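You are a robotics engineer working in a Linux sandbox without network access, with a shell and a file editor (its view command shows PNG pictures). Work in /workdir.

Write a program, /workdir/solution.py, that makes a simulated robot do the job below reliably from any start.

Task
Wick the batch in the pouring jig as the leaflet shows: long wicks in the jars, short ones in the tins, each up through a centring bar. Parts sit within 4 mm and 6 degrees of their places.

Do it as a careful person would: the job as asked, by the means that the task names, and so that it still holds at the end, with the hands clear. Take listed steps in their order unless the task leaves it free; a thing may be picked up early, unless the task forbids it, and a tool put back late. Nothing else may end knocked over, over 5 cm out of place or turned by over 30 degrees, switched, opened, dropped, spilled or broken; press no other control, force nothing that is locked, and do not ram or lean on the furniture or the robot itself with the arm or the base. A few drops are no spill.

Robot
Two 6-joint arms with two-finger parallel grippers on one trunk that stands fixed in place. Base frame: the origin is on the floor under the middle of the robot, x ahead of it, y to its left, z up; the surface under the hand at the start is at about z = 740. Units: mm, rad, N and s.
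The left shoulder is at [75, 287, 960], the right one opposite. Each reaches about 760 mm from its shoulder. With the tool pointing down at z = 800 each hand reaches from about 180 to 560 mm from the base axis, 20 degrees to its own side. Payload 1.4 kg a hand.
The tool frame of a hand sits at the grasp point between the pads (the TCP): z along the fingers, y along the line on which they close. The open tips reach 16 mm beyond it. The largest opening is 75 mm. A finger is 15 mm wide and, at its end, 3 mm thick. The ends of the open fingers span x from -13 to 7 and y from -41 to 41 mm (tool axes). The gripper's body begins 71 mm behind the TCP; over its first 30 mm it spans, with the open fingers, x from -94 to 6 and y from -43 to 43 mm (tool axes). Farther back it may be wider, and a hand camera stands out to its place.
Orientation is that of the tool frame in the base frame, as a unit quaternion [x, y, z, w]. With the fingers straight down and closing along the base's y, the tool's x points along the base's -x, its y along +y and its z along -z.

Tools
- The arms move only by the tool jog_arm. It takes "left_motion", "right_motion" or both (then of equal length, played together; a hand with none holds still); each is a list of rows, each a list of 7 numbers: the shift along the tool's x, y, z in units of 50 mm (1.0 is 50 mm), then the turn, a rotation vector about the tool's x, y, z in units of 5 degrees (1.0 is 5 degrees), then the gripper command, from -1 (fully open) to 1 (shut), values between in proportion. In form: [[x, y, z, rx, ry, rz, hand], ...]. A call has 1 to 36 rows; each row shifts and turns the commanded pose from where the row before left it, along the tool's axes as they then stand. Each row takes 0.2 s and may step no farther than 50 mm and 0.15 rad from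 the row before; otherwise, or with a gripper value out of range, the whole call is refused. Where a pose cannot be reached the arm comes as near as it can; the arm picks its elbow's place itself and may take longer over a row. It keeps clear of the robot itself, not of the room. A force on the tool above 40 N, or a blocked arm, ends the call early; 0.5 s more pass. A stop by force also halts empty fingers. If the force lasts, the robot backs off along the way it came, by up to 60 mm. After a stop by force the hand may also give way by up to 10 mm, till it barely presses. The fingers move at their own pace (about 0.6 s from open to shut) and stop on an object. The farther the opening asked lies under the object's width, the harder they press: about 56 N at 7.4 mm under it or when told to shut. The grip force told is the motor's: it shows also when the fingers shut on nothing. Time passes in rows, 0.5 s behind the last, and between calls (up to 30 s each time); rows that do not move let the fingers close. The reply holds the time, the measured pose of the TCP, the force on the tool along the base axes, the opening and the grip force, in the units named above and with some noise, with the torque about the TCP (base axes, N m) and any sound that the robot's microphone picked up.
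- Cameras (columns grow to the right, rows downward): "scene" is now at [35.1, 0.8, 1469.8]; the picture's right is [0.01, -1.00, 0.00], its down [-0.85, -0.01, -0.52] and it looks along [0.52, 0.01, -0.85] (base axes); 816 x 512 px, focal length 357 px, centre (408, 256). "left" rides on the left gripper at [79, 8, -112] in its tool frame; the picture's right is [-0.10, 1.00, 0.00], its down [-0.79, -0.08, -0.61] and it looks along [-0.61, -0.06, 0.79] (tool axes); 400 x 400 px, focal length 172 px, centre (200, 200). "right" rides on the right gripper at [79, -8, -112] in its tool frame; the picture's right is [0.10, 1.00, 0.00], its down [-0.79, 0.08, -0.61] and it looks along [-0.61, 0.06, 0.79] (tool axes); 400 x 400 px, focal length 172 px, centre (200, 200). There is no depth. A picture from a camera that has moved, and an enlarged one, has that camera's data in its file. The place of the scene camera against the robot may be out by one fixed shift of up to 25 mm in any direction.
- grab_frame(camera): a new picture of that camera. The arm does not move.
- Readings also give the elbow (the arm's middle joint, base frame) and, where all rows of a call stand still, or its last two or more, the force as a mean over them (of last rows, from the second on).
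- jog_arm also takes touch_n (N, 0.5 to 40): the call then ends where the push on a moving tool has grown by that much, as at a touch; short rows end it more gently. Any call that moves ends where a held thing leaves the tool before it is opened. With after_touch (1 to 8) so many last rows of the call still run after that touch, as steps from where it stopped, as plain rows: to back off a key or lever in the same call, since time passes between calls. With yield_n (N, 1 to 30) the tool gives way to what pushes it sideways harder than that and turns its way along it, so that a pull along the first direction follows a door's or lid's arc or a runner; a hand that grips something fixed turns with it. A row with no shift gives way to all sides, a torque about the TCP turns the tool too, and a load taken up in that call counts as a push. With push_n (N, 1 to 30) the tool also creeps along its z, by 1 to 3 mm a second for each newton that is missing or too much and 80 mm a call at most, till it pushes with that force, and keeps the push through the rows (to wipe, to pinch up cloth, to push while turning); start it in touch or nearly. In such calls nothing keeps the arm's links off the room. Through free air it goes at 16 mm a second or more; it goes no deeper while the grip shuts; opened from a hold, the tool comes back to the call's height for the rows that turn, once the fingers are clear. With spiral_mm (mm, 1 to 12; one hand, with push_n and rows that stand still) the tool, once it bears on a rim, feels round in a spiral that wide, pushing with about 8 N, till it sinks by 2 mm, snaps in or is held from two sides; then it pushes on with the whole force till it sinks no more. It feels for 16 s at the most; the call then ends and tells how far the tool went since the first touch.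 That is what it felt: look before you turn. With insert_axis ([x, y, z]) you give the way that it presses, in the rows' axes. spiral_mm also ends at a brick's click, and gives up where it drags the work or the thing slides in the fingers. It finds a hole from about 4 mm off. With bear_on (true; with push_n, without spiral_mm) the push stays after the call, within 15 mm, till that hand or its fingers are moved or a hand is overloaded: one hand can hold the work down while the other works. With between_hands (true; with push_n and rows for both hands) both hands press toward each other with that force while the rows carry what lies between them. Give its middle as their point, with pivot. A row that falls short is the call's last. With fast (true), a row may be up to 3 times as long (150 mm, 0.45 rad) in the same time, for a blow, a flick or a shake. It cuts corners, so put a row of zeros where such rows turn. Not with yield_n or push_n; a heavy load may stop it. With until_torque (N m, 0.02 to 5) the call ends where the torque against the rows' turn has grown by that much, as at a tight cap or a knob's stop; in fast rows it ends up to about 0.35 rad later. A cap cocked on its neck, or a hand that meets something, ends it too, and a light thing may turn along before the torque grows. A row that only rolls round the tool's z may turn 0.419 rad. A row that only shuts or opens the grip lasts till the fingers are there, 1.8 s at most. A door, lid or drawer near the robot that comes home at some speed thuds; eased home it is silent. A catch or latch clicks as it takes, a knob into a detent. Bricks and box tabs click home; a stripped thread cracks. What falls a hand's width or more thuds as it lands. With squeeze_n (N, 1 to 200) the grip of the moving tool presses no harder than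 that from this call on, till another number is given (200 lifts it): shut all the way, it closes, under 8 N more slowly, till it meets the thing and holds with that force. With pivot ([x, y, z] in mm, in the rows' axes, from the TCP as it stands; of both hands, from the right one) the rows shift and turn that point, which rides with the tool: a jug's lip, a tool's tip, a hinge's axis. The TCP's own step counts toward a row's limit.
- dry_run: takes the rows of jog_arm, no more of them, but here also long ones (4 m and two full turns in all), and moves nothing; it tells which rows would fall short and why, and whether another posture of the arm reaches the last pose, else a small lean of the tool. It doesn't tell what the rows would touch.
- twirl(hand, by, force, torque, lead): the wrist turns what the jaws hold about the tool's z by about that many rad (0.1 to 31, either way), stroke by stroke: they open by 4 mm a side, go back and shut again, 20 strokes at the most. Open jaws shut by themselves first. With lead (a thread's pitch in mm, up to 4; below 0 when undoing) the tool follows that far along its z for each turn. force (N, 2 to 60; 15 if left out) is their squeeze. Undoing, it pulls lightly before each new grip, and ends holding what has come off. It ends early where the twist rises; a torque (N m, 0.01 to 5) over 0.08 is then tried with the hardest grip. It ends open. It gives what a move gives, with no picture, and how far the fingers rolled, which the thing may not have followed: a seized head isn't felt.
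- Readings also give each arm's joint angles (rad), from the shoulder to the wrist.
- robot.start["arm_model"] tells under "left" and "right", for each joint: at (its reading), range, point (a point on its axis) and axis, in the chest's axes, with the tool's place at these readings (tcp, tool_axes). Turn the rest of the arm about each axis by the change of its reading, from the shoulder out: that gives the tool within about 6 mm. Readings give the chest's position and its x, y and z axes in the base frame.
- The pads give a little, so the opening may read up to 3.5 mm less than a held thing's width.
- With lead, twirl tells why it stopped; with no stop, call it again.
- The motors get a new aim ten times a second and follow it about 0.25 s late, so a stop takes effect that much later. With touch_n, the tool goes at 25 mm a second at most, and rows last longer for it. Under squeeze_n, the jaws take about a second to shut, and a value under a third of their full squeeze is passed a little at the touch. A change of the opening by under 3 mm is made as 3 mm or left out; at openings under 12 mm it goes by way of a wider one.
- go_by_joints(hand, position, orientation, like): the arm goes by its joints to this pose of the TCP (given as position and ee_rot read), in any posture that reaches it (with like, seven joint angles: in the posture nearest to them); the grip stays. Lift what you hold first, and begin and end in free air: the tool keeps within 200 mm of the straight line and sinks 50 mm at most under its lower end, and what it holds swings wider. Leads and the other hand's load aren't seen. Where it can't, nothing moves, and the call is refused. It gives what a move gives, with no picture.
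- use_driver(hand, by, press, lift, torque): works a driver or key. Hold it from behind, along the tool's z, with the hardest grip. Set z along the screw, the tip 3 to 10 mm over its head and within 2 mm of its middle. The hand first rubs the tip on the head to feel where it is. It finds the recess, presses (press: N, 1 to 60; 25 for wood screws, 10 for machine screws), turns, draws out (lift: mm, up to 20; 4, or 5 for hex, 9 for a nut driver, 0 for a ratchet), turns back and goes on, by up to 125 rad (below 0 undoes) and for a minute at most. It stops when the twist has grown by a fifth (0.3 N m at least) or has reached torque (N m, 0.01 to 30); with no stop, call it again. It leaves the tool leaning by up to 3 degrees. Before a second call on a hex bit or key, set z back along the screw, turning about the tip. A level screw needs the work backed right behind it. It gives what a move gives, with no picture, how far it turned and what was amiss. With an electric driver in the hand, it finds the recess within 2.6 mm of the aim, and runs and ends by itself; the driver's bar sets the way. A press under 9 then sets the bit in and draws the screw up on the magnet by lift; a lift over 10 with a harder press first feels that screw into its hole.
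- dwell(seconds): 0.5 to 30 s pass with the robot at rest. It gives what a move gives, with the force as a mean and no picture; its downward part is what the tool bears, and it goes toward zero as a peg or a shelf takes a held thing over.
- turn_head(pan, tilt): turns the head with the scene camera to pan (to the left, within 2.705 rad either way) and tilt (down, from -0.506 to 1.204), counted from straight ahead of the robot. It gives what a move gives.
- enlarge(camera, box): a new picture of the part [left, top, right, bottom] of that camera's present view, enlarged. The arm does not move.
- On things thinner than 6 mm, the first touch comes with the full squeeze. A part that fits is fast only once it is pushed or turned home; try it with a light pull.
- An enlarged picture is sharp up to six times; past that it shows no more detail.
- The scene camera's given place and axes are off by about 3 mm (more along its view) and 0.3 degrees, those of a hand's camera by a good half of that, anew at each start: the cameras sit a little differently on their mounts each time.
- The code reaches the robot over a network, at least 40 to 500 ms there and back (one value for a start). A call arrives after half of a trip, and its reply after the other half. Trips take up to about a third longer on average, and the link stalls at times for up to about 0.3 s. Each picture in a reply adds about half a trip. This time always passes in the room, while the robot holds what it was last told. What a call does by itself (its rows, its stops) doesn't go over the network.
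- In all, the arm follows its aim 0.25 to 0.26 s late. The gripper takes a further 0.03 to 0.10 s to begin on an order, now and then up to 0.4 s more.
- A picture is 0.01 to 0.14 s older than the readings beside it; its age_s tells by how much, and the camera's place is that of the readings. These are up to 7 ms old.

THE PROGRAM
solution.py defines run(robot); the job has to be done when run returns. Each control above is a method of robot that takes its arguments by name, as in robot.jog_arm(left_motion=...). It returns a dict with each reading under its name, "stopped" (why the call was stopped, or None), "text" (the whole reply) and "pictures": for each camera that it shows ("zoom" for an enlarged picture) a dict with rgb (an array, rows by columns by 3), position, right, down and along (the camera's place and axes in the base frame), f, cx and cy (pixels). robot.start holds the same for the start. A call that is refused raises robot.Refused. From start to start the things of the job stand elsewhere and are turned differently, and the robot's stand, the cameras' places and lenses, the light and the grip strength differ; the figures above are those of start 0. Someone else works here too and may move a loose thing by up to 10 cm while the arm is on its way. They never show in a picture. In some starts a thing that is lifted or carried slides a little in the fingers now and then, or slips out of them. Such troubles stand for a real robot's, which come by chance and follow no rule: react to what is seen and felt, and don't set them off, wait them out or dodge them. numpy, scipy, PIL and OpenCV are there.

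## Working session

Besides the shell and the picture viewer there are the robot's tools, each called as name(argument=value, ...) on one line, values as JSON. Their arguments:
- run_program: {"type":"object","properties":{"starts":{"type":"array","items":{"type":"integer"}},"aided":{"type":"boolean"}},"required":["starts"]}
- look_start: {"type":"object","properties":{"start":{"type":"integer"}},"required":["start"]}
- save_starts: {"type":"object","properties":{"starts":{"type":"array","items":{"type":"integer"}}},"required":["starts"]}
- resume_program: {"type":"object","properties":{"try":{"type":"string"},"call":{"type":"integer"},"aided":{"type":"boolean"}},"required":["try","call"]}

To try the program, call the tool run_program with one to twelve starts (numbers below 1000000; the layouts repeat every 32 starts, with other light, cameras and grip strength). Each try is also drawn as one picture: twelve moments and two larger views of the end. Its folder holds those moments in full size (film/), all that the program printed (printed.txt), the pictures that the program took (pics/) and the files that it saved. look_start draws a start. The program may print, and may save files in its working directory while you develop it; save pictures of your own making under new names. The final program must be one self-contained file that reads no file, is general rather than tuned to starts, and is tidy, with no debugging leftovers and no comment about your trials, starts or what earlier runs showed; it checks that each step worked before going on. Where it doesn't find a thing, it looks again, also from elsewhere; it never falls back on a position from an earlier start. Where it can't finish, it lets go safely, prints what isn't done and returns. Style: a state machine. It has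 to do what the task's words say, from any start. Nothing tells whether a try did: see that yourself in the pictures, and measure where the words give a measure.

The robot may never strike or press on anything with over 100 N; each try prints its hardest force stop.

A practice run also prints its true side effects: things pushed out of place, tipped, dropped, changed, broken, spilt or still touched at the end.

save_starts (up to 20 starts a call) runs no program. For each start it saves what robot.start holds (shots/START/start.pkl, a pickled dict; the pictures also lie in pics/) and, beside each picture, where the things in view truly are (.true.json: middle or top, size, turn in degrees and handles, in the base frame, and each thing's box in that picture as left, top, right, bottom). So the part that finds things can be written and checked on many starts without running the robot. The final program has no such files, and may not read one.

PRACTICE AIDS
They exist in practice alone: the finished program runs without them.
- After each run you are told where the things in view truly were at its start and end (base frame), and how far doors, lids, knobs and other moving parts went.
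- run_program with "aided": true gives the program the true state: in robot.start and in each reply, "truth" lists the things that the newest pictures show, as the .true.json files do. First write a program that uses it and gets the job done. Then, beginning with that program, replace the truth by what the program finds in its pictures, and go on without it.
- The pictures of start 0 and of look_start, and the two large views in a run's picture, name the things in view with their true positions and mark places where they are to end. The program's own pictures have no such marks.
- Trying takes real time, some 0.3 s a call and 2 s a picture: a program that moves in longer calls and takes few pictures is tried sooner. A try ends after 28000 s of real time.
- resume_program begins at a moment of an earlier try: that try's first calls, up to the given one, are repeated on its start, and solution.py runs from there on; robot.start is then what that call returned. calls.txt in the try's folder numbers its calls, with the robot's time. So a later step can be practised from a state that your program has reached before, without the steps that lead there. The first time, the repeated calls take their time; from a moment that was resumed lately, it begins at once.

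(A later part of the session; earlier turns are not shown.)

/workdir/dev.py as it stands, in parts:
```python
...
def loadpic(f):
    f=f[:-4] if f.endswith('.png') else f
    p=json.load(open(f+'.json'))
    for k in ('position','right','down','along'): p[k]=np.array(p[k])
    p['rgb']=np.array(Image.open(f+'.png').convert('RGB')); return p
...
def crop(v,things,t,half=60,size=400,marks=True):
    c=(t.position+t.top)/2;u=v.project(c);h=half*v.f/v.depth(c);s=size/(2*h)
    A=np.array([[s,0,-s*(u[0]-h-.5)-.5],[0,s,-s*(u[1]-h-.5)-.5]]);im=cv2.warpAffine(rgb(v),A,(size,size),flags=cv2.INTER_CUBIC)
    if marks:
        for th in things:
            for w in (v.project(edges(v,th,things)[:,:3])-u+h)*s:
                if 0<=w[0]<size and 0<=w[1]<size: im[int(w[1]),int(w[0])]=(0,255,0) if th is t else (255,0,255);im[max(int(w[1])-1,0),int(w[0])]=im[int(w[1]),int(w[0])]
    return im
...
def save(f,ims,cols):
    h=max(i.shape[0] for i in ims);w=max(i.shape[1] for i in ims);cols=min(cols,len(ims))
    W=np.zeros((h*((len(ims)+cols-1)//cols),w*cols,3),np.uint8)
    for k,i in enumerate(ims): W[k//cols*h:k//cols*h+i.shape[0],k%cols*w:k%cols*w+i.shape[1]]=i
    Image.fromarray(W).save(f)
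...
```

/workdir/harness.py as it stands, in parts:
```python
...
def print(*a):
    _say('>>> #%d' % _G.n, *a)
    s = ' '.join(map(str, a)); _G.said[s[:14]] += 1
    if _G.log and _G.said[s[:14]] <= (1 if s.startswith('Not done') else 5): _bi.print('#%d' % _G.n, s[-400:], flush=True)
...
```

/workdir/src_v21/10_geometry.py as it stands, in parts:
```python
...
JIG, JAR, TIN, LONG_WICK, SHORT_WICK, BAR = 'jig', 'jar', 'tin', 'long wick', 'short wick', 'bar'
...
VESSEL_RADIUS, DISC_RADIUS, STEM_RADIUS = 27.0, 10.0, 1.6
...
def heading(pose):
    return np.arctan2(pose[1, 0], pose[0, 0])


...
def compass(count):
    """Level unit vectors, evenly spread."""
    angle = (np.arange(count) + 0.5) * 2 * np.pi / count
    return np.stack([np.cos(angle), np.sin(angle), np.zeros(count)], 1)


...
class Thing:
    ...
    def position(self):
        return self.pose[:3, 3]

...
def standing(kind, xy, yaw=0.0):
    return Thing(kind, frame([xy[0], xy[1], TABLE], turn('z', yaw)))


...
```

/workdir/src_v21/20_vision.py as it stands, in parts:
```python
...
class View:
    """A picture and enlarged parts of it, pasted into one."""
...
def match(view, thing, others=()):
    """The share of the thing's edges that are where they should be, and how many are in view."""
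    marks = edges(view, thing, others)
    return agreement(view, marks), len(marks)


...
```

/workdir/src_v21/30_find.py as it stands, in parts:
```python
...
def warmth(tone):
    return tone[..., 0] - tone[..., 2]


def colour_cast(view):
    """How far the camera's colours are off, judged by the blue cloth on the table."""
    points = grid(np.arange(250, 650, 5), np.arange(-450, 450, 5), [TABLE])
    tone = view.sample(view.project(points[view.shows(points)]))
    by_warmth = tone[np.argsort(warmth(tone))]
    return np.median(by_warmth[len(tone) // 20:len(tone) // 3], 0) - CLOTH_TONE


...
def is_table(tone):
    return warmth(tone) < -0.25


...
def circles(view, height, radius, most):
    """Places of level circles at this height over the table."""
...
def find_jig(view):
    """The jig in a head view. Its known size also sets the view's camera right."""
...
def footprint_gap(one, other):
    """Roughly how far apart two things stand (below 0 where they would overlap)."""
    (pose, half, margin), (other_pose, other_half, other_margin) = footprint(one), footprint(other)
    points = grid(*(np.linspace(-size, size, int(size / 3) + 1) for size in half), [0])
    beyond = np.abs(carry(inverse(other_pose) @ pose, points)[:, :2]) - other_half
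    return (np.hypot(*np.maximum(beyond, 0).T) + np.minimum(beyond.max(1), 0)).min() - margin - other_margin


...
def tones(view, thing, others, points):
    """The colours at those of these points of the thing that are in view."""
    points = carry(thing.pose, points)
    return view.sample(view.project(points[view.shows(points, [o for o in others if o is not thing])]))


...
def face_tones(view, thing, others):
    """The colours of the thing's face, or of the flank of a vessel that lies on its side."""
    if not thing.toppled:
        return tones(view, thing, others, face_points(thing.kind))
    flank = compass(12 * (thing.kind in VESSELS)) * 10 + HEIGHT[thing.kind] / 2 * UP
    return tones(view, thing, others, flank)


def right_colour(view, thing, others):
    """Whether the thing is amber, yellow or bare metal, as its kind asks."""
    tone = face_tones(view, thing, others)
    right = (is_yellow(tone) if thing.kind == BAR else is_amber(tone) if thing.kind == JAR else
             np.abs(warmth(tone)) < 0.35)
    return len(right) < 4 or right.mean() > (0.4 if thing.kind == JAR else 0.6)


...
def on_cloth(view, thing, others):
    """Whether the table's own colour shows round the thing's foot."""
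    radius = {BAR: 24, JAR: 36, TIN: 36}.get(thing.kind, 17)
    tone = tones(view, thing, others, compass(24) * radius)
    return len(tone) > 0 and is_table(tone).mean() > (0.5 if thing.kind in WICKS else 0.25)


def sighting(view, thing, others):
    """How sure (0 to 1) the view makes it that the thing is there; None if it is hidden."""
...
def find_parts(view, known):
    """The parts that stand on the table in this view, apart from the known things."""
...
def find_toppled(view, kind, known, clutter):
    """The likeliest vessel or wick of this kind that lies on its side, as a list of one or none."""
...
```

```bash
cd /workdir; sed -n 300,600p src/60_job.py
```

```text
        """Let the part down to this height over its place. False if it stays higher than the slack allows."""
        goal = self.put_now(rise, at)
        return self.arm.glide(goal, pace, learn=False) and self.arm.miss(goal, self.hold[:3, 3])[2] > -slack

    # When a step fails

    def setback(self, reason):
        """Start again from a look at the whole table; a part in hand is dealt with first."""
        if self.hold is not None and self.gripping() and self.tries < len(THREAD_AIMS) + 3:
            return self.try_again(reason)
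        self.setbacks += 1
        state = State.SURVEY
        if self.hold is not None:
            reason = reason if self.gripping() else f'the {self.part.kind} has left the fingers'
            if np.hypot(*((self.arm.pose @ self.hold)[:2, 3] - self.target.position[:2])) < 15:
                state = State.CHECK
            self.let_go(self.take.opening)
        print('Setback:', reason)
        return state if self.setbacks < MOST_SETBACKS else State.FINISH

    def miss(self, reason):
        """A setback before the part is in hand: it is to be found anew, and taken another way."""
        self.failed.append(self.grasp_now())
        self.loose.remove(self.part)
        state = self.setback(reason)
        if self.part in self.astray and state is State.SURVEY:
            self.pocket = self.astray.pop(self.part)
            self.target, state = self.seat(self.part.kind, self.pocket), State.CHECK
        return state

    def try_again(self, reason):
        """Bring the part in hand to its place anew, and after some tries to a free place instead."""
        print('Trying again:', reason)
        self.tries += 1
        if self.tries == len(THREAD_AIMS):
            self.put_aside()
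        return State.CARRY

    def put_aside(self):
        key = (self.arm.name, self.take.style)
        stops = [stop for stop in stopovers(self.part, self.cloth, [self.arm], self.obstacles()) if key in stop.grasps]
        if stops:
            stop = min(stops, key=lambda stop: stop.cost + stop.grasps[key].cost)
            self.target, self.put, self.pocket = stop.place, stop.grasps[key], None

    def let_go(self, opening):
        self.hold, self.part.pinched = None, False
        self.arm.work_fingers(opening)

    # States

    def survey(self):
        """Look over the table from the head. Parts that it cannot see stay where they were known to be."""
        for arm in self.arms:
            self.park(arm)
        view = self.seek_jig() if self.jig is None else self.look_from_head(self.jig)
        if view is None:
            return self.setback('the jig is not in view')
        known, self.loose = self.loose, list(self.astray)
        self.take_note(find_parts(view, self.things))
        self.take_note(part for part in known if not gone(view, part, self.things))
        self.take_note_of_toppled(view)
        self.cells, self.doubt = self.doubts(view)
        if self.calibrated:
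            return State.SEARCH
        self.around, self.cloth = surroundings(view, self.things, heading(self.jig.pose))
        return State.CALIBRATE

    def calibrate(self):
        """Let each hand see the jig from a few sides, to learn where it really is."""
        able = []
        for arm in self.arms:
            for back, aside, azimuth, tilt in ((50, 70, -20, 0), (70, 20, -50, 28), (30, 120, 15, 22), (60, 60, -75, 5)):
                pose = arm.within_reach(self.jig.pose @ frame([-back, arm.side * aside, HIGH + 25 - TABLE],
                                                              hand_axes(*np.radians([arm.side * azimuth, tilt]))))
                if arm.leeway(pose) > 0.05 and self.bring(arm, pose):
                    view = arm.look(carry(arm.pose, grid([0], [-50, 50], [-20, 20])))
                    if arm.mount is arm.given_mount:
                        arm.centre_camera(view)
                    able += [arm] * arm.locate(view, self.things)
            self.park(arm)
        if not able:
            return self.setback('no hand sees the jig')
        self.arms, self.calibrated = [arm for arm in self.arms if arm in able], True
        return State.SEARCH

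    def search(self):
        """While a part is missing, look from a hand at the likeliest place that is left."""
        if not (any(map(self.missing, COUNT)) and self.doubt.any() and self.searches < MOST_SEARCHES):
            return State.EXAMINE
        self.searches += 1
        group = max(cKDTree(self.cells).query_ball_point(self.cells, 75), key=lambda group: self.doubt[group].sum())
        cells, doubt = self.cells[group], self.doubt[group]
        self.doubt[group] //= 8
        if self.bring_camera(np.average(cells, 0, doubt), 25, lambda eye: doubt @ self.in_sight(eye, cells)):
            view = self.arm.look(cells)
            self.arm.locate(view, self.things)
            self.take_note(find_parts(view, self.things))
            self.take_note_of_toppled(view)
            slanting = np.hypot(*(self.cells - view.eye)[:, :2].T) > 60
            self.doubt[slanting & view.sharp(self.cells) & view.shows(self.cells, self.things)] = 0
        return State.SEARCH

    def examine(self):
        """Look along each vessel that lies on its side, to tell its mouth from its foot."""
        for part in [part for part in self.loose if part.toppled and part.kind in VESSELS]:
            def end_on(eye):
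                facing = unit(eye - part.middle) @ part.pose[:3, 2]
                end = part.middle + np.sign(facing) * (HEIGHT[part.kind] / 2 + 3) * part.pose[:3, 2]
                return abs(facing) * self.in_sight(eye, end + 20 * np.outer([-1, 0, 1], UP)).mean()

            if self.bring_camera(part.middle, 120, end_on):
                view = self.arm.look(carry(part.pose, skin(part.kind)))
                self.arm.locate(view, self.things, {part: on_table(part, 3)})
                find_mouth(view, part, self.things)
        return State.CHOOSE

    def choose(self):
        """Pick the next part, its pocket and the grasp; by way of a free place if that is safer."""
        kind, pockets = self.next_step()
        if kind is None:
            return State.REVIEW
        if self.picks == MOST_PICKS:
            return State.FINISH
        parts = [part for part in self.loose if part.kind == kind]
        for part in itertools.islice(self.cornered(), 1):
            parts = [part]
        for part, pocket in self.astray.items():
            kind, parts, pockets = part.kind, [part], [pocket]
        if not parts:
            return self.setback(f'no {kind} is in view')
        takes = {part: grasps(part, self.arms, self.obstacles(part)) for part in parts}
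        puts = {pocket: grasps(self.seat(kind, pocket), self.arms,
                               self.obstacles(*self.astray, *self.stacks[pocket] * (kind == BAR)), True)
                for pocket in pockets if parts[0].kind == kind}
        best, self.part, self.pocket = np.inf, parts[0], None
        if puts:
            ways = [[pair_up(takes[part], puts[pocket]) for pocket in pockets] for part in parts]
            costs = np.array([[way[0] for way in row] for row in ways])
            row, column = min(zip(*linear_sum_assignment(np.minimum(costs, 30))), key=lambda cell: costs[cell])
            self.part, self.pocket, self.target = parts[row], pockets[column], self.seat(kind, pockets[column])
            best, self.take, self.put = ways[row][column]
        onward = puts.get(self.pocket)
        if best > DETOUR + least_cost(takes[self.part]) + (least_cost(onward) if onward else 0):
            later = self.obstacles(self.part, also=[] if onward else self.seats(self.part.kind))
            for stop in stopovers(self.part, self.cloth, self.arms, later):
                cost, take, put = pair_up(takes[self.part], stop.grasps)
                cost += stop.cost + (pair_up(stop.upright_grasps, onward)[0] if onward else least_cost(stop.upright_grasps))
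                if cost < best:
                    best, self.take, self.put, self.target, self.pocket = cost, take, put, stop.place, None
        if not np.isfinite(best):
            return self.setback(f'no hand can take the {self.part.kind}')
        self.arm, self.picks = self.take.arm, self.picks + 1
        return State.APPROACH

    def approach(self):
        arm = self.arm
        arm.set_opening(self.take.opening)
        if not self.bring(arm, self.grasp_now()):
            return self.miss('the arm was stopped on its way')
        if not (self.watch_part(close=False) and arm.glide(hover_pose(self.part, self.grasp_now()), 25)
                and self.watch_part()):
            return self.miss(f'the {self.part.kind} or a thing near it is not where it was')
        return State.GRASP

    def grasp(self):
        arm, part, take = self.arm, self.part, self.take
        room = min(take.gap, (take.opening - width(part.kind, take.style.by_ends)) / 2)
        across, pinch = np.clip(room / 4, 0.6, 1.5), 8 * UP
        over = shifted(hover_pose(part, self.grasp_now()), -12 * UP)
        if not (arm.glide(over, 10) and arm.settle(over, pinch, across, 3)
                and arm.glide(self.grasp_now(), 10, learn=False) and self.watch_part()
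                and arm.settle(self.grasp_now(), pinch, 1.5)):
            return self.miss(f'the {part.kind} is not between the fingers')
        arm.work_fingers(0, 10.0 if part.kind in WICKS else 25.0)
        hold = inverse(arm.pose) @ part.pose
        hold[1, 3] -= carry(hold, (inverse(part.pose) @ arm.pose)[2, 3] * UP)[1]
        if not self.gripping():
            self.let_go(take.opening)
            return self.miss(f'the fingers missed the {part.kind}')
        self.loose.remove(part)
        self.astray.pop(part, None)
        self.hold, self.firm_hold, self.tries, part.pinched = hold, hold, 0, True
        return State.CARRY

    def carry(self):
        """Lift the part and bring it over its place; a bar stops aside, to leave the wick in view."""
        arm, part = self.arm, self.part
        if not (arm.glide(shifted(arm.pose, 25 * UP), 10) and self.watch_load()):
            return self.setback(f'the {part.kind} did not come up')
        obstacles, load = self.obstacles(), faces(carry(self.hold, skin(part.kind)))
        opening, goal = round(arm.opening), self.put_now(self.entry() + 15)
        if self.wick:
            along = self.jig.pose[:3, 1]
            goal = shifted(goal, 28 * along * (-1 if along @ (goal @ arm.mount - goal)[:3, 3] > 0 else 1))
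        height, lowest = HIGH + HEIGHT[part.kind], max(arm.pose[2, 3], goal[2, 3], TABLE) + 25 * part.toppled
        while height > lowest and all(
                obstacles.near(pose[:3, 3]).gap(pose, opening, load) > 15 for pose in arm.route(goal, height - 8, 12)):
            height -= 8
        arrived = arm.travel(goal, height, 25)
        if arrived and self.tries % 2:
            arm.renew_aim()
        if not (arrived and self.watch_load(self.target)):
            return self.setback('the arm was stopped on its way')
        if self.wick:
            return State.THREAD
        entry = self.entry()
        if not (arm.glide(self.put_now(entry + 7), 15) and self.watch_load(self.target)
                and arm.settle(self.put_now(entry + 4), self.hold[:3, 3], 2.0 if part.kind in WICKS else 0.7)):
            return self.setback(f'the {part.kind} is not over its place')
        return State.SET_DOWN

    def thread(self):
        """Bring the bar's hole down over the wick's tip. Each new try aims a little nearer or farther."""
        arm, wick = self.arm, self.wick
        seen = Thing(wick.kind, wick.pose)
        found = find_tip(arm.view, seen, [thing for thing in self.things if thing is not wick] + [self.part])
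        self.tip_note = found, seen.top - wick.top
        if found:
            wick.pose = seen.pose
        sight = unit((wick.top - (self.put_now() @ arm.mount)[:3, 3]) * [1, 1, 0])
        aim, entry = wick.top + THREAD_AIMS[self.tries % len(THREAD_AIMS)] * sight, self.entry()
        if not (arm.glide(self.put_now(entry + 7, aim), 15) and self.watch_load(self.target)
                and arm.settle(self.put_now(entry + 4, aim), self.hold[:3, 3], 0.7)):
            return self.setback('the bar is not over the wick')
        if not (self.lower(entry - 5, 3.5, 3, aim) and self.lower(entry - 12, 6, 4, aim)):
            return self.setback('the bar did not go over the wick')
        return State.SET_DOWN

    def set_down(self):
        arm, part = self.arm, self.part
        if self.stack and not (self.lower(10, 8, 8) and self.watch_load(self.target)
                               and arm.settle(self.put_now(7 if self.wick else 5), self.hold[:3, 3], 0.7, 2.0)):
            return self.setback(f'the {part.kind} was caught on its way down')
        if not self.lower(-2.0, 6, 3):
            return self.setback(f'the {part.kind} did not come down into its place')
        self.let_go(self.put.opening)
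        arm.glide(hover_pose(max([self.target, *self.stack], key=lambda thing: thing.top[2]), arm.pose), 10)
        return State.CHECK

    def check(self):
        """See that the part is where it should be, from other sides if need be."""
        arm, part, seen = self.arm, self.part, None
        for pose in [None, *itertools.islice(self.vantages(arm, self.target.position), 3)]:
            if (pose is None or arm.travel(pose, HIGH, 45)) and self.watch_placed():
                seen = part.pose
                if self.pocket is None or sits_well(part, self.target) and self.threaded(arm.view):
                    (self.loose if self.pocket is None else self.stack).append(part)
                    return State.CHOOSE
        if seen is None:
            return self.setback(f'the {part.kind} does not show at its place')
        print(f'Trying again: the {part.kind} sits badly')
        part.pose, self.astray[part] = seen, self.pocket
        self.loose.append(part)
        return State.CHOOSE

    def review(self):
        """With the hands clear, see from the head that the bars still sit well; a hand checks any that may not."""
        for arm in self.arms:
            self.park(arm)
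        view = self.look_from_head(self.jig)
        while self.unreviewed:
            self.pocket = self.unreviewed.pop()
            self.part, self.target = self.stack.pop(), self.seat(BAR, self.pocket)
            refit(view, self.part, self.things, spread(2, 2, 1, 1, 1, 3))
            if not (sighted(view, self.part, self.things) and sits_well(self.part, self.target)):
                self.bring_camera(self.target.position, 0, lambda eye: 1)
                return State.CHECK
            self.stack.append(self.part)
        return State.FINISH

    def finish(self):
        for arm in self.arms:
            self.park(arm)
        return State.DONE


def run(robot):
    Job(robot).run()
```

```bash
cd /workdir; cat dev.py ed.py show.sh build.sh t33.py; tail -40 runs/021_start95/log.txt; tail -12 runs/021_start95/calls.txt
```

```text
from core import *
import json,glob,pickle,time,sys,os
from PIL import Image
np.set_printoptions(precision=2,suppress=True,linewidth=200)
NAME={'amber jar':JAR,'low tin':TIN,'long wick':LONG_WICK,'short wick':SHORT_WICK,'centring bar':BAR}
def loadpic(f):
    f=f[:-4] if f.endswith('.png') else f
    p=json.load(open(f+'.json'))
    for k in ('position','right','down','along'): p[k]=np.array(p[k])
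    p['rgb']=np.array(Image.open(f+'.png').convert('RGB')); return p
def rgb(v): return np.clip(np.exp(v.tone)-12,0,255).astype(np.uint8)
def overlay(v,things,scale=1,im=None,col=(0,255,0)):
    if im is None: im=cv2.resize(rgb(v),None,fx=scale,fy=scale,interpolation=cv2.INTER_CUBIC)
    for t in things:
        for u in v.project(edges(v,t,things)[:,:3])*scale: cv2.circle(im,(int(u[0]),int(u[1])),1,col,-1)
    return im
def crop(v,things,t,half=60,size=400,marks=True):
    c=(t.position+t.top)/2;u=v.project(c);h=half*v.f/v.depth(c);s=size/(2*h)
    A=np.array([[s,0,-s*(u[0]-h-.5)-.5],[0,s,-s*(u[1]-h-.5)-.5]]);im=cv2.warpAffine(rgb(v),A,(size,size),flags=cv2.INTER_CUBIC)
    if marks:
        for th in things:
            for w in (v.project(edges(v,th,things)[:,:3])-u+h)*s:
                if 0<=w[0]<size and 0<=w[1]<size: im[int(w[1]),int(w[0])]=(0,255,0) if th is t else (255,0,255);im[max(int(w[1])-1,0),int(w[0])]=im[int(w[1]),int(w[0])]
    return im
def label(im,s): cv2.putText(im,str(s),(3,14),cv2.FONT_HERSHEY_SIMPLEX,.45,(255,255,255),1);return im
def save(f,ims,cols):
    h=max(i.shape[0] for i in ims);w=max(i.shape[1] for i in ims);cols=min(cols,len(ims))
    W=np.zeros((h*((len(ims)+cols-1)//cols),w*cols,3),np.uint8)
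    for k,i in enumerate(ims): W[k//cols*h:k//cols*h+i.shape[0],k%cols*w:k%cols*w+i.shape[1]]=i
    Image.fromarray(W).save(f)
def truth007(s):
    T={}
    for L in json.load(open(f'runs/007_start{s}/truth.json')):
        for t in L or []: T[(t['name'],tuple(t['centre']))]=t
    return [standing(NAME[t['name']],t['centre'],np.radians(t['yaw'])) for t in T.values() if t['name'] in NAME]
def head007(s): return View([loadpic(f) for f in sorted(glob.glob(f'runs/007_start{s}/pics/*_zoom.png'))])

import io, core as _core
class Refused(Exception): pass
class Replay:
    replay=True; Refused=Refused
    def __init__(s,rec,n=0): s.start,s.log,s.n=rec[0],rec[1],n
    def __getattr__(s,name):
        def call(**kw):
            nm,k,r=s.log[s.n]; assert nm==name,(s.n,nm,name); s.n+=1
            if isinstance(r,str): raise Refused(r)
            return reply(r)
        return call
def reply(r):
    d=dict(r); d['pictures']={k:{a:(cv2.imdecode(b,1) if a=='rgb' else b) for a,b in p.items()} for k,p in r['pictures'].items()}; return d
def record(run): return pickle.load(open(f'runs/{run}/rec.pkl','rb'))
def snapshot(rec,n,what=None):
    """the job as it was on entering the first snapshot at or after call n"""
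    n,w,b=next(s for s in rec[2] if s[0]>=n and (what is None or s[1]==what)); R=Replay(rec,n)
    class U(pickle.Unpickler):
        def persistent_load(s,p): return R if p=='robot' else None if p=='view' else rec[3][p[1]] if p[0]=='big' else getattr(_core,p[1])
    job=U(io.BytesIO(b)).load(); return job,R,w
def pic(rec,n,scale=1):
    """picture of call number n (1-based)"""
    while isinstance(rec[1][n-1][2],str) or not rec[1][n-1][2]['pictures']: n-=1
    im=next(iter(reply(rec[1][n-1][2])['pictures'].values()))['rgb']
    return label(cv2.resize(im,None,fx=scale,fy=scale,interpolation=cv2.INTER_CUBIC),n)
def truth(rec,n):
    return next(r['truth'] for _,_,r in rec[1][:n][::-1] if not isinstance(r,str) and r.get('truth'))
def head(rec,n):
    """(job, head view) of the first survey at or after call n"""
    job,R,_=snapshot(rec,n,'survey'); k=R.n
    while not (rec[1][k][0]=='enlarge' and rec[1][k][1]['camera']=='scene'): k+=1
    v=View([reply(l[2])['pictures']['zoom'] for l in rec[1][k:k+6]]); v.pose=job.head_fix@v.pose
    v.screen(frame(job.base),PLATE_FACES); v.tone-=colour_cast(v); return job,v
def hand(rec,n):
    """(job, hand view) of the search state at or after call n, located"""
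    job,R,_=snapshot(rec,n,'search'); k=R.n
    while rec[1][k][0]!='grab_frame': k+=1
    arm=next(a for a in job.arms if a.name==rec[1][k][1]['camera']); arm.read(next(l[2] for l in rec[1][:k][::-1] if l[0] in('jog_arm','go_by_joints'))); R.n=k
    v=arm.look(job.jig.position[None]); arm.locate(v,job.things); return job,v
_snapshot=snapshot
def snapshot(rec,n,what=None):
    job,R,w=_snapshot(rec,n,what)
    if 'arm' not in job.__dict__: job.arm=job.take.arm if job.take else None; job.searches=0; job.unreviewed=list(range(5))
    return job,R,w
V='src/20_vision.py'; G='src/10_geometry.py'; F='src/30_find.py'; A='src/40_arm.py'; P='src/50_plan.py'; J='src/60_job.py'; H='harness.py'
def sub(f,a,b,n=1):
    s=open(f).read(); assert s.count(a)>=1,(f,a); open(f,'w').write(s.replace(a,b) if n==0 else s.replace(a,b,n))
def between(f,a,b,new):
    """replace from the start of a up to (not including) b"""
    s=open(f).read(); i=s.index(a); j=s.index(b,i+1) if b else len(s); open(f,'w').write(s[:i]+new+s[j:])
#!/bin/bash
# show.sh RUN a b : log lines between these calls
awk -v a=$2 -v b=$3 '{ if (match($0,/#[0-9]+/)) {n=substr($0,RSTART+1,RLENGTH-1)+0}; if (n>=a && n<=b) print substr($0,1,200)}' runs/$1/log.txt
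#!/bin/bash
# build.sh            -> core.py (module for offline use)
# build.sh clean      -> also solution.py = core.py
# build.sh FILE...    -> also solution.py = core.py + FILEs
cd /workdir; cat src/[0-9]*.py > core.py
if [ "$1" = clean ]; then cp core.py solution.py; elif [ -n "$1" ]; then cat core.py "$@" > solution.py; fi
from dev import *
ims=[]
for a in sys.argv[1:]:
    run,ns=a.split(':'); rec=record(run)
    for n in ns.split(','): ims.append(label(cv2.resize(pic(rec,int(n)),(400,400),interpolation=cv2.INTER_AREA),'       '+run))
save('v/m.png',ims,4)
#333 t=620 CHOOSE jar at [539.9 138. ] -> 0 left tilt 24 az -15/0 open 74 gap 44/13
  #339 part True s=0.99 loc [-0.4  0.1  0.6  0.   0.1 -0.4] |  true-est [-0.2 -0.6  0. ] tilt 0/0.0
  #342 part True s=0.94 loc [-0.5 -0.3  0.7  0.1 -0.  -0. ] |  true-est [ 0.1 -0.7  0. ] tilt 0/0.0
  #343 settle True n=0 from [ 0.7 -0.5  1.5] to [ 0.7 -0.5  1.5 -0.1 -0.3 -0.1]
  #346 part True s=0.81 loc [-0.3  0.1  0.8  0.1 -0.2  0.1] |  true-est [ 0.2 -0.6  0. ] tilt 0/0.0
  #347 settle True n=1 from [ 0.7 -0.4  2. ] to [ 0.8  0.   1.3 -0.1 -0.6  0.1]
  #351 load True s=0.85 loc [-0.8 -0.1 -0.8  0.1 -0.  -0.1] | hold [19.   0.1 47.3] axis [-23.3  -0.4 -52.3] open 53.3 fits 0.85/0.89 true-est [ 0.6 -0.1 -0.1] tilt 1/1.1
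  #354 load True s=0.86 loc [ 0.8  1.4  0.8 -0.1  0.   0. ] | hold [19.5  0.1 47.3] axis [-23.   -0.3 -52.5] open 53.0 fits 0.86/0.86 true-est [-0.4  0.   0.8] tilt 0/0.3
  #357 load True s=0.87 loc [ 0.4  0.2  0.1 -0.1 -0.   0. ] | hold [19.7  0.1 47.4] axis [-23.2  -0.3 -52.4] open 53.0 fits 0.87/0.85 true-est [-0.5 -0.2  1.2] tilt 0/0.9
  #361 settle True n=4 from [-3.   1.3  0.3] to [ 0.4 -0.5 -0.2 -0.   0.4  0.2]
  #362 glide [ 0.1  0.2  1.7  0.3  0.1 -0. ] F [-0.1  0.1  3.7]
  #366 check True s=0.94 loc [ 0.  -0.  -0.3  0.   0.  -0. ] | off [-0.4 -0.3  0.1 -0.1 -0.   0. ] top [-0.5 -0.2  0.1] fits 0.94/0.93 true-est [-0.5  0.2  0.4] tilt 0/0.1
#366 t=672 CHOOSE jar at [625.2 230.7] -> 2 left tilt 38 az 0/-45 open 74 gap 18/16
  #370 part True s=0.92 loc [-0.   0.3  0.9  0.   0.1  0. ] |  true-est [-0.9 -1.4  0. ] tilt 0/0.0
  #373 part True s=0.82 loc [-0.1  0.2  0.5  0.   0.1  0. ] |  true-est [ 0.1 -1.9  0. ] tilt 0/0.0
  #374 settle True n=0 from [ 0.4  0.7 -0.1] to [ 0.4  0.7 -0.1  0.1 -0.  -0. ]
  #377 part True s=0.86 loc [-0.2 -0.2  1.   0.  -0.4  0. ] |  true-est [-0.5 -1.3  0. ] tilt 0/0.0
  #377 settle True n=0 from [-0.5  0.9  1.4] to [-0.5  0.9  1.4 -0.1 -0.7  0.5]
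  #381 load True s=0.91 loc FAILED | hold [31.9  0.1 42.7] axis [-35.8  -0.4 -44.7] open 53.6 fits 0.91/0.89 true-est [-1.7 -0.7 -0.8] tilt 2/1.8
  #384 load True s=0.83 loc [ 1.1  0.3 -1.3  0.5 -0.1  0.2] | hold [32.  -0.2 42.7] axis [-35.9  -0.2 -44.7] open 53.6 fits 0.83/0.85 true-est [0.2 0.6 0.8] tilt 1/1.6
  #387 load True s=0.82 loc [-1.2 -0.4  0.6 -0.1  0.1 -0.3] | hold [31.7  0.3 42.7] axis [-35.7  -0.6 -44.8] open 53.6 fits 0.82/0.84 true-est [-0.1  0.7  0.2] tilt 1/1.2
  #399 settle True n=12 from [-5.4  2.8 -1.7] to [-0.3 -0.2 -0.4 -0.3  0.4  0.3]
  #400 glide [-0.8 -1.   1.7  0.   0.2  0. ] F [0.5 1.1 3.4]
  #404 check True s=0.81 loc [ 1.2  0.7 -0.1  0.1 -0.2  0.2] | off [-0.   0.6  0.1  0.1  0.2  0. ] top [0.2 0.5 0.1] fits 0.81/0.80 true-est [0.9 0.4 0.4] tilt 0/0.2
#404 t=722 CHOOSE short wick at [435.2 260. ] -> 1 left tilt 0 az -105/-135 open 30 gap 24/10
  #408 part True s=1.0 loc [ 0.3 -1.6  0.7 -0.1 -0.1 -0.2] |  true-est [-0.4 -0.3  0. ] tilt 0/0.0
  #411 part True s=1.0 loc [-0.4  0.1  0.2 -0.1  0.   0. ] |  true-est [-0.2 -0.4  0. ] tilt 0/0.0
  #412 settle True n=0 from [ 0.7 -0.3 -1.1] to [ 0.7 -0.3 -1.1 -0.1 -0.4 -0.1]
  #415 part True s=0.88 loc [-0.1  0.   0.2 -0.  -0.   0. ] |  true-est [-0.3 -0.4  0. ] tilt 0/0.0
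  #415 settle True n=0 from [ 0.6 -0.5 -0.4] to [ 0.6 -0.5 -0.4 -0.2 -0.4 -0.1]
  #419 load True s=1.0 loc [-0.6 -0.3 -0.3  0.   0.1 -0.2] | hold [ 0.2 -0.3 59.6] axis [ -0.6   0.3 -57.3] open 1.6 fits 1.00/1.00 true-est [-0.6  0.4  0.4] tilt 1/0.7
  #422 load True s=1.0 loc [ 0.6  0.9 -0.7  0.2 -0.4  0.3] | hold [ 0.2 -0.3 59.6] axis [ -0.6   0.3 -57.3] open 1.6 fits 1.00/1.00 true-est [-0.3  0.6 -0.7] tilt 1/0.2
  #425 load True s=0.94 loc [-1.1 -1.2 -0.4 -0.   0.1 -0.2] | hold [ 0.1 -0.2 59.6] axis [ -0.6   0.2 -57.3] open 1.6 fits 0.94/0.97 true-est [0.5 0.8 0.1] tilt 1/0.4
  #427 settle True n=2 from [ 0.7 -2.   3.8] to [-0.4  0.6 -0.  -0.   0.1 -0.1]
  #428 glide [ 0.3 -0.5 -0.7 -0.1 -0.1 -0. ] F [ 2.4 -2.  -0.3]
  #430 load True s=0.91 loc [ 0.1  0.1  0.1 -0.   0.  -0. ] | hold [ 0.3 -0.2 59.6] axis [ -0.7   0.2 -57.3] open 1.6 fits 0.91/0.42 true-est [0.5 0.1 0. ] tilt 1/0.2
  #431 settle True n=1 from [ 0.5 -0.2  4.3] to [0.5 0.5 0.9 0.2 0.2 0.1]
  #432 glide [ 1.4 -0.4  2.   0.1 -0.   0.2] F [ 2.2 -1.3  4.3]
  #436 check True s=0.88 loc [-0.5 -0.2 -0.7  0.1 -0.2  0. ] | off [ 0.8 -0.8  0.  -0.2  0.3 -0.1] top [ 1.1 -0.5 -0. ] fits 0.92/0.92 true-est [ 0.  -0.4  0.3] tilt 0/0.4
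>>> #436 Setback: no short wick is in view
431 761.7 s jog_arm
432 764.4 s jog_arm
433 764.6 s grab_frame
434 765.0 s enlarge
435 774.4 s jog_arm
436 777.5 s jog_arm
437 777.7 s enlarge
438 778.0 s enlarge
439 778.4 s enlarge
440 778.7 s enlarge
441 779.0 s enlarge
442 779.4 s enlarge
```

View /workdir/runs/021_start95/film.png

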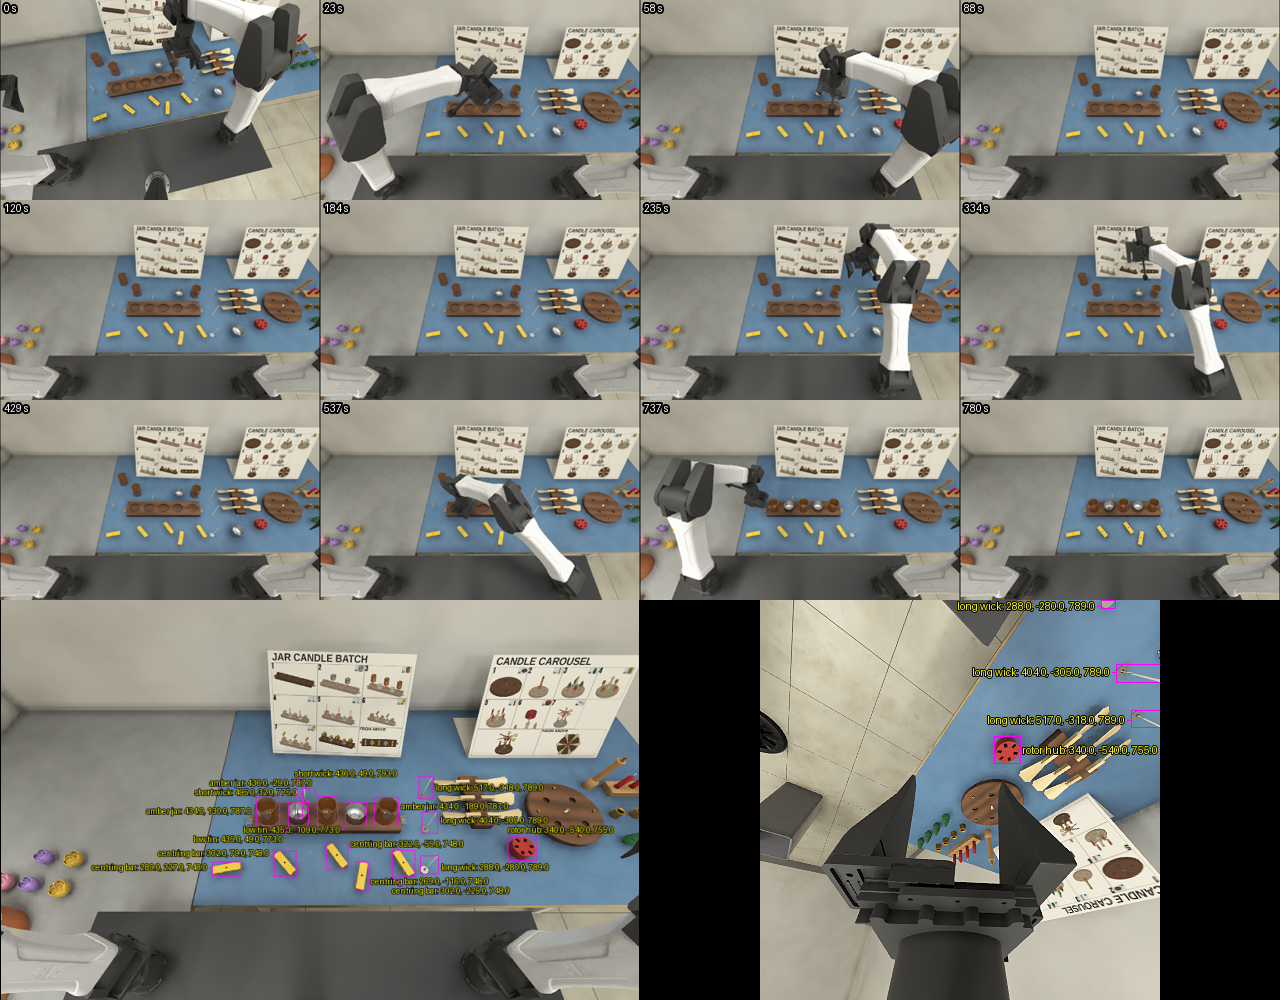

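```bash
cd /workdir; ./show.sh 021_start95 1 240 | cut -c1-170 | head -90; ls runs/021_start95/pics | tail -12; ls runs/021_start95/pics | wc -l; tail -3 runs/021_start95/calls.txt
```

```text
#12 SURVEY {'jar': 3, 'tin': 2, 'bar': 5, 'short wick': 1, 'long wick': 3} [0, 0, 0, 0, 0]
  #16 cal left [-1.3 -0.3 -2.6 -2.6 -4.1 -3.4]
  #20 cal left [ 0.  -1.8  4.8  1.2 -1.4  0.4]
  #24 cal left [-6.6  1.1  0.2 -1.  -0.1 -0.4]
  #28 cal left [-0.9  0.4 -2.3 -0.2 -0.3  0.4]
  #33 cal right [ 2.   3.7 -2.  -0.2  2.5  4. ]
  #37 cal right [ 1.3 -1.6 -5.7 -0.2  0.6  0. ]
  #41 cal right [-2.   2.4 -0.9 -0.2  0.9  0.5]
  #45 cal right [ 0.  -0.3  0.8  0.5 -0.1 -0.2]
#50 SEARCH [ 539.1 -325.4  968.1] [ 0.2  4.8  1.4  0.4  0.2 -0.2] {'jar': 3, 'tin': 2, 'bar': 5, 'short wick': 1, 'long wick': 3} 10165.0
#55 SEARCH [510.3 293.8 911.9] [-8.1 12.   0.5  1.4 -0.3  0.3] {'jar': 3, 'tin': 2, 'bar': 5, 'short wick': 1, 'long wick': 3} 9223.0
#59 SEARCH [461.5 255.3 964.1] [-0.5  2.8 -1.1  0.1 -0.2  0.1] {'jar': 3, 'tin': 2, 'bar': 5, 'short wick': 1, 'long wick': 3} 8224.0
#63 SEARCH [ 283.6 -134.  1002.9] [-4.2 -0.4 -3.  -0.1  0.3  0.2] {'jar': 3, 'tin': 2, 'bar': 5, 'short wick': 1, 'long wick': 3} 7278.0
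#68 SEARCH [ 239.6 -309.7 1006.5] [ 2.7 -0.2 -1.7  0.3 -0.1 -0.1] {'jar': 3, 'tin': 2, 'bar': 5, 'short wick': 1, 'long wick': 3} 6403.0
#73 SEARCH [ 272.9  108.6 1008. ] [-1.4 -1.3  2.3 -0.2  0.2  0.2] {'jar': 3, 'tin': 2, 'bar': 5, 'short wick': 1, 'long wick': 3} 5577.0
>>> #75 REFUSED go_by_joints it found no way there; nothing moved
#77 SEARCH [ 206.4  437.3 1010.1] [ 0.8  0.2  1.1 -0.2 -0.5 -0.2] {'jar': 3, 'tin': 2, 'bar': 5, 'short wick': 1, 'long wick': 3} 4851.0
#83 SEARCH [ 185.3 -366.9 1011.3] [ 1.3 -0.5  1.   0.6 -0.2  0.1] {'jar': 3, 'tin': 2, 'bar': 5, 'short wick': 1, 'long wick': 3} 4279.0
#88 SEARCH [ 180.5  316.2 1008.9] [-1.4 -1.   1.6  0.  -0.1 -0.1] {'jar': 3, 'tin': 2, 'bar': 5, 'short wick': 1, 'long wick': 3} 3785.0
#93 SEARCH [ 305.4 -514.7 1008. ] [ 1.3  2.3  0.2 -0.1 -0.3 -0.3] {'jar': 3, 'tin': 2, 'bar': 5, 'short wick': 1, 'long wick': 3} 3289.0
#97 SEARCH [ 247.   -98.1 1008.7] [ 1.4 -0.4  0.1  0.  -0.2  0.1] {'jar': 3, 'tin': 2, 'bar': 5, 'short wick': 1, 'long wick': 3} 2829.0
#102 SEARCH [ 344.   201.5 1006.3] [-0.4 -0.8 -0.2  0.1  0.   0.1] {'jar': 3, 'tin': 2, 'bar': 5, 'short wick': 1, 'long wick': 3} 2470.0
#107 SEARCH [ 249.6  377.6 1008.8] FAILED {'jar': 3, 'tin': 2, 'bar': 5, 'short wick': 1, 'long wick': 3} 2144.0
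#112 SEARCH [ 447.8 -323.2  990.4] [-1.4  0.3  0.   0.   0.1  0. ] {'jar': 3, 'tin': 2, 'bar': 5, 'short wick': 1, 'long wick': 3} 1846.0
#117 SEARCH [ 327.7  247.5 1006.2] [-0.6  1.3 -0.1 -0.4 -0.5 -0.1] {'jar': 3, 'tin': 2, 'bar': 5, 'short wick': 1, 'long wick': 3} 1575.0
#122 SEARCH [378.   20.7 985.8] [-1.3 -1.6 -1.7 -0.1  0.5  0.2] {'jar': 3, 'tin': 2, 'bar': 5, 'short wick': 1, 'long wick': 3} 1366.0
#126 SEARCH [ 424.1 -177.2 1010.4] [ 0.7  1.  -0.1 -0.   0.   0.3] {'jar': 3, 'tin': 2, 'bar': 5, 'short wick': 1, 'long wick': 3} 1185.0
#130 SEARCH [  94.8 -468.4 1009.5] [ 1.2  0.9  0.6  0.2 -0.5 -0. ] {'jar': 3, 'tin': 2, 'bar': 5, 'short wick': 1, 'long wick': 3} 1044.0
#134 SEARCH [ 269.1 -255.3 1010.4] [ 0.9 -0.1  1.   0.  -0.  -0. ] {'jar': 3, 'tin': 2, 'bar': 5, 'short wick': 1, 'long wick': 3} 958.0
#139 SEARCH [404.1 435.6 991.4] [-0.6  0.5 -0.4 -0.2  0.1 -0.5] {'jar': 3, 'tin': 2, 'bar': 5, 'short wick': 1, 'long wick': 3} 811.0
#144 SEARCH [ 432.9 -497.5  966.2] [-0.1 -0.7  0.5  0.  -0.1  0. ] {'jar': 3, 'tin': 2, 'bar': 5, 'short wick': 1, 'long wick': 3} 675.0
#149 SEARCH [ 218.4  344.  1007.8] [ 0.6  0.1  1.7 -0.3 -0.2  0.2] {'jar': 3, 'tin': 2, 'bar': 5, 'short wick': 1, 'long wick': 3} 576.0
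#153 SEARCH [532.4 360.1 908.1] FAILED {'jar': 3, 'tin': 2, 'bar': 5, 'short wick': 1, 'long wick': 3} 503.0
#158 SEARCH [ 531.3 -124.   907. ] FAILED {'jar': 3, 'tin': 2, 'bar': 5, 'short wick': 1, 'long wick': 3} 428.0
#162 SEARCH [ 431.7 -599.3 1007.5] [ 0.2  0.6  0.4  0.1 -0.  -0.2] {'jar': 3, 'tin': 2, 'bar': 5, 'short wick': 1, 'long wick': 3} 353.0
#167 SEARCH [ 123.2   31.9 1004.1] [ 0.2 -0.  -0.8 -0.2 -0.1  0. ] {'jar': 3, 'tin': 2, 'bar': 5, 'short wick': 1, 'long wick': 3} 298.0
#171 SEARCH [ 333.6  354.2 1008.8] [ 0.4 -0.2  0.2 -0.2 -0.5 -0.4] {'jar': 3, 'tin': 2, 'bar': 5, 'short wick': 1, 'long wick': 3} 241.0
#175 SEARCH [501.1 295.8 942.8] [-2.4  1.1 -0.2  0.2  0.3 -0.2] {'jar': 3, 'tin': 2, 'bar': 5, 'short wick': 1, 'long wick': 3} 193.0
#180 SEARCH [ 553.1 -457.8  907.4] FAILED {'jar': 3, 'tin': 2, 'bar': 5, 'short wick': 1, 'long wick': 3} 134.0
#184 SEARCH [ 587.3 -336.8  909. ] [-0.1 -0.1  0.1  0.  -0.   0.1] {'jar': 3, 'tin': 2, 'bar': 5, 'short wick': 1, 'long wick': 3} 91.0
#188 SEARCH [521.4 -54.2 903.7] [-1.6 -0.5 -1.8 -0.6  0.2 -0.3] {'jar': 3, 'tin': 2, 'bar': 5, 'short wick': 1, 'long wick': 3} 56.0
#192 SEARCH [ 420.7 -169.5  988.1] [-0.7  1.6 -1.   0.1  0.1  0.3] {'jar': 3, 'tin': 2, 'bar': 5, 'short wick': 1, 'long wick': 3} 40.0
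#196 SEARCH [ 245.5 -294.8 1008.9] [ 1.2  0.2 -0.7 -0.1 -0.3  0.2] {'jar': 3, 'tin': 2, 'bar': 5, 'short wick': 1, 'long wick': 3} 31.0
#201 SEARCH [ 227.4  231.1 1007. ] [ 0.3  0.3  0.6 -0.3 -0.3  0.1] {'jar': 3, 'tin': 2, 'bar': 5, 'short wick': 1, 'long wick': 3} 25.0
#206 SEARCH [ 398.3 -359.6 1011.2] [ 0.7  0.7 -0.1  0.1 -0.1  0.1] {'jar': 3, 'tin': 2, 'bar': 5, 'short wick': 1, 'long wick': 3} 19.0
#211 SEARCH [407.3 306.7 989.8] [-0.9  0.1 -0.5 -0.2 -0.2 -0.3] {'jar': 3, 'tin': 2, 'bar': 5, 'short wick': 1, 'long wick': 3} 13.0
#211 SEARCH [407.3 306.7 989.8] [-0.9  0.1 -0.5 -0.2 -0.2 -0.3] {'jar': 3, 'tin': 2, 'bar': 5, 'short wick': 1, 'long wick': 3} 7.0
#215 SEARCH [ 246.     9.3 1009.1] [-0.6 -1.  -1.8  0.3 -0.1  0.2] {'jar': 3, 'tin': 2, 'bar': 5, 'short wick': 1, 'long wick': 3} 3.0
>>> #218 REFUSED go_by_joints it found no way there; nothing moved
#220 SEARCH [ 241.9 -232.4 1019.7] [-0.1  0.6 -0.2 -0.2 -0.2 -0.1] {'jar': 3, 'tin': 2, 'bar': 5, 'short wick': 1, 'long wick': 3} 1.0
#224 SEARCH [ 557.2 -345.8  907.9] FAILED {'jar': 3, 'tin': 2, 'bar': 5, 'short wick': 1, 'long wick': 3} 0.0
#224 t=474 CHOOSE tin at [ 291.8 -389.6] -> 1 right tilt 0 az -30/150 open 74 gap 17/6
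  #228 part True s=0.84 loc [ 0.9 -0.1  1.   0.  -0.2  0.4] |  true-est [ 0.4  0.3 -0. ] tilt 0/0.0
  #231 part True s=0.89 loc [ 0.5  0.2  0.3  0.  -0.1  0. ] |  true-est [ 0.9 -0.  -0. ] tilt 0/0.0
  #232 settle True n=0 from [-0.8 -0.1 -1.5] to [-0.8 -0.1 -1.5  0.1  0.   0. ]
  #235 part True s=0.88 loc [ 0.4 -1.2  0.1 -0.  -0.  -0.2] |  true-est [ 0.7 -0.1 -0. ] tilt 0/0.0
  #235 settle True n=0 from [ 0.6 -0.5 -0.5] to [ 0.6 -0.5 -0.5  0.1  0.  -0.5]
  #239 load True s=0.96 loc [ 0.1 -0.3 -0.3 -0.1 -0.   0. ] | hold [ 0.   0.3 28.3] axis [ -0.6   0.  -57.3] open 52.7 fits 0.96/0.97 true-est [ 0.5  0.1 -0.6] tilt 0/0.7
486_zoom.json
486_zoom.png
487_zoom.json
487_zoom.png
488_zoom.json
488_zoom.png
489_zoom.json
489_zoom.png
490_zoom.json
490_zoom.png
491_zoom.json
491_zoom.png
406
440 778.7 s enlarge
441 779.0 s enlarge
442 779.4 s enlarge
```

```bash
cd /workdir; export OMP_NUM_THREADS=1 OPENBLAS_NUM_THREADS=1; ./build.sh; ls runs/021_start95/pics | head -30; cat > t51.py <<'E'
from dev import *
import resource
fs=sorted(glob.glob('runs/021_start95/pics/*_zoom.png'))
for name,part in (('first',fs[:6]),('last',fs[-6:])):
    v=View([loadpic(f) for f in part]); v.tone-=colour_cast(v); jig=find_jig(v); print(jig.position, np.degrees(heading(jig.pose)))
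    t=time.process_time(); parts=find_parts(v,[jig]); print(time.process_time()-t,[(p.kind,p.position[:2].round()) for p in parts])
    w=standing(SHORT_WICK,jig.position[:2]+(60,62))
    save(f'v/{name}.png',[crop(v,[jig,w],w,90,500,False),crop(v,[jig,w],w,90,500)],2)
    print('mem',resource.getrusage(0).ru_maxrss/1e3)
t=time.process_time(); print(find_toppled(v,SHORT_WICK,[jig]+parts,np.zeros((0,3))),time.process_time()-t,'mem',resource.getrusage(0).ru_maxrss/1e3)
E
python t51.py
```

```text
000_left.json
000_left.png
000_right.json
000_right.png
000_scene.json
000_scene.png
004_scene.json
004_scene.png
006_scene.json
006_scene.png
007_zoom.json
007_zoom.png
008_zoom.json
008_zoom.png
009_zoom.json
009_zoom.png
010_zoom.json
010_zoom.png
011_zoom.json
011_zoom.png
012_zoom.json
012_zoom.png
016_left.json
016_left.png
017_zoom.json
017_zoom.png
021_left.json
021_left.png
022_zoom.json
022_zoom.png
[426.51 -19.31 740.  ] 0.11295383876419447
1.3875212999999997 [('jar', array([540., 138.])), ('tin', array([ 526., -114.])), ('jar', array([625., 231.])), ('tin', array([ 292., -390.])), ('jar', array([ 531., -209.])), ('bar', array([ 294., -214.])), ('bar', array([280., 237.])), ('bar', array([ 260., -106.])), ('bar', array([293.,  90.])), ('bar', array([314., -44.])), ('short wick', array([435., 260.])), ('long wick', array([ 280., -270.])), ('long wick', array([ 509., -307.])), ('long wick', array([ 396., -294.]))]
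mem 282.528
[429.47 -18.95 740.  ] 0.06731673291568778
1.2323620000000002 [('bar', array([ 263., -105.])), ('bar', array([283., 237.])), ('bar', array([ 297., -214.])), ('bar', array([296.,  90.])), ('bar', array([317., -44.])), ('long wick', array([ 283., -269.])), ('long wick', array([ 512., -307.])), ('long wick', array([ 399., -294.]))]
mem 311.004
[] 3.1618645020000002 mem 914.812
```

View /workdir/v/first.png

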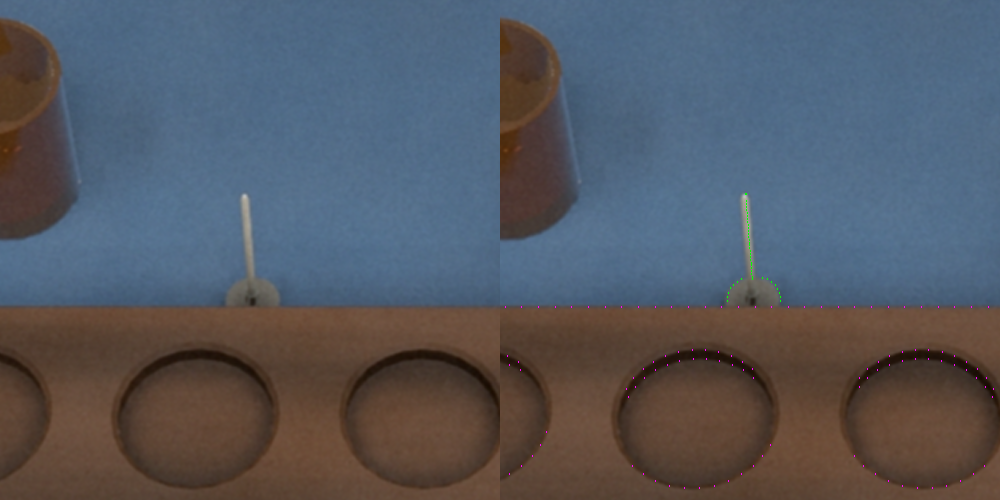

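```bash
cd /workdir; export OMP_NUM_THREADS=1 OPENBLAS_NUM_THREADS=1; cat > t51.py <<'E'
from dev import *
fs=sorted(glob.glob('runs/021_start95/pics/*_zoom.png'))
v=View([loadpic(f) for f in fs[:6]]); v.tone-=colour_cast(v); jig=find_jig(v)
parts=find_parts(v,[jig]); w=standing(SHORT_WICK,jig.position[:2]+(60,62)); O=[jig]+parts
c=circles(v,1.0,DISC_RADIUS,900); d=np.hypot(*(c-w.position[:2]).T); print(len(c),d.min(),d.argmin())
print(footprint_gap(w,jig),on_cloth(v,w,O),right_colour(v,w,O),sighting(v,w,O),match(v,w,O))
print(is_table(tones(v,w,O,compass(24)*17)), warmth(tones(v,w,O,compass(24)*17)), warmth(face_tones(v,w,O)))
E
python t51.py
```

```text
900 0.5776307271052284 247
5.122111142518179 True True 1.0 (1.0, 46)
[False  True  True  True  True  True  True  True  True  True  True  True] [ 0.11 -0.43 -0.43 -0.43 -0.42 -0.43 -0.45 -0.46 -0.46 -0.45 -0.45 -0.45] [0.13 0.09 0.1  0.14 0.12 0.09 0.1  0.11]
```

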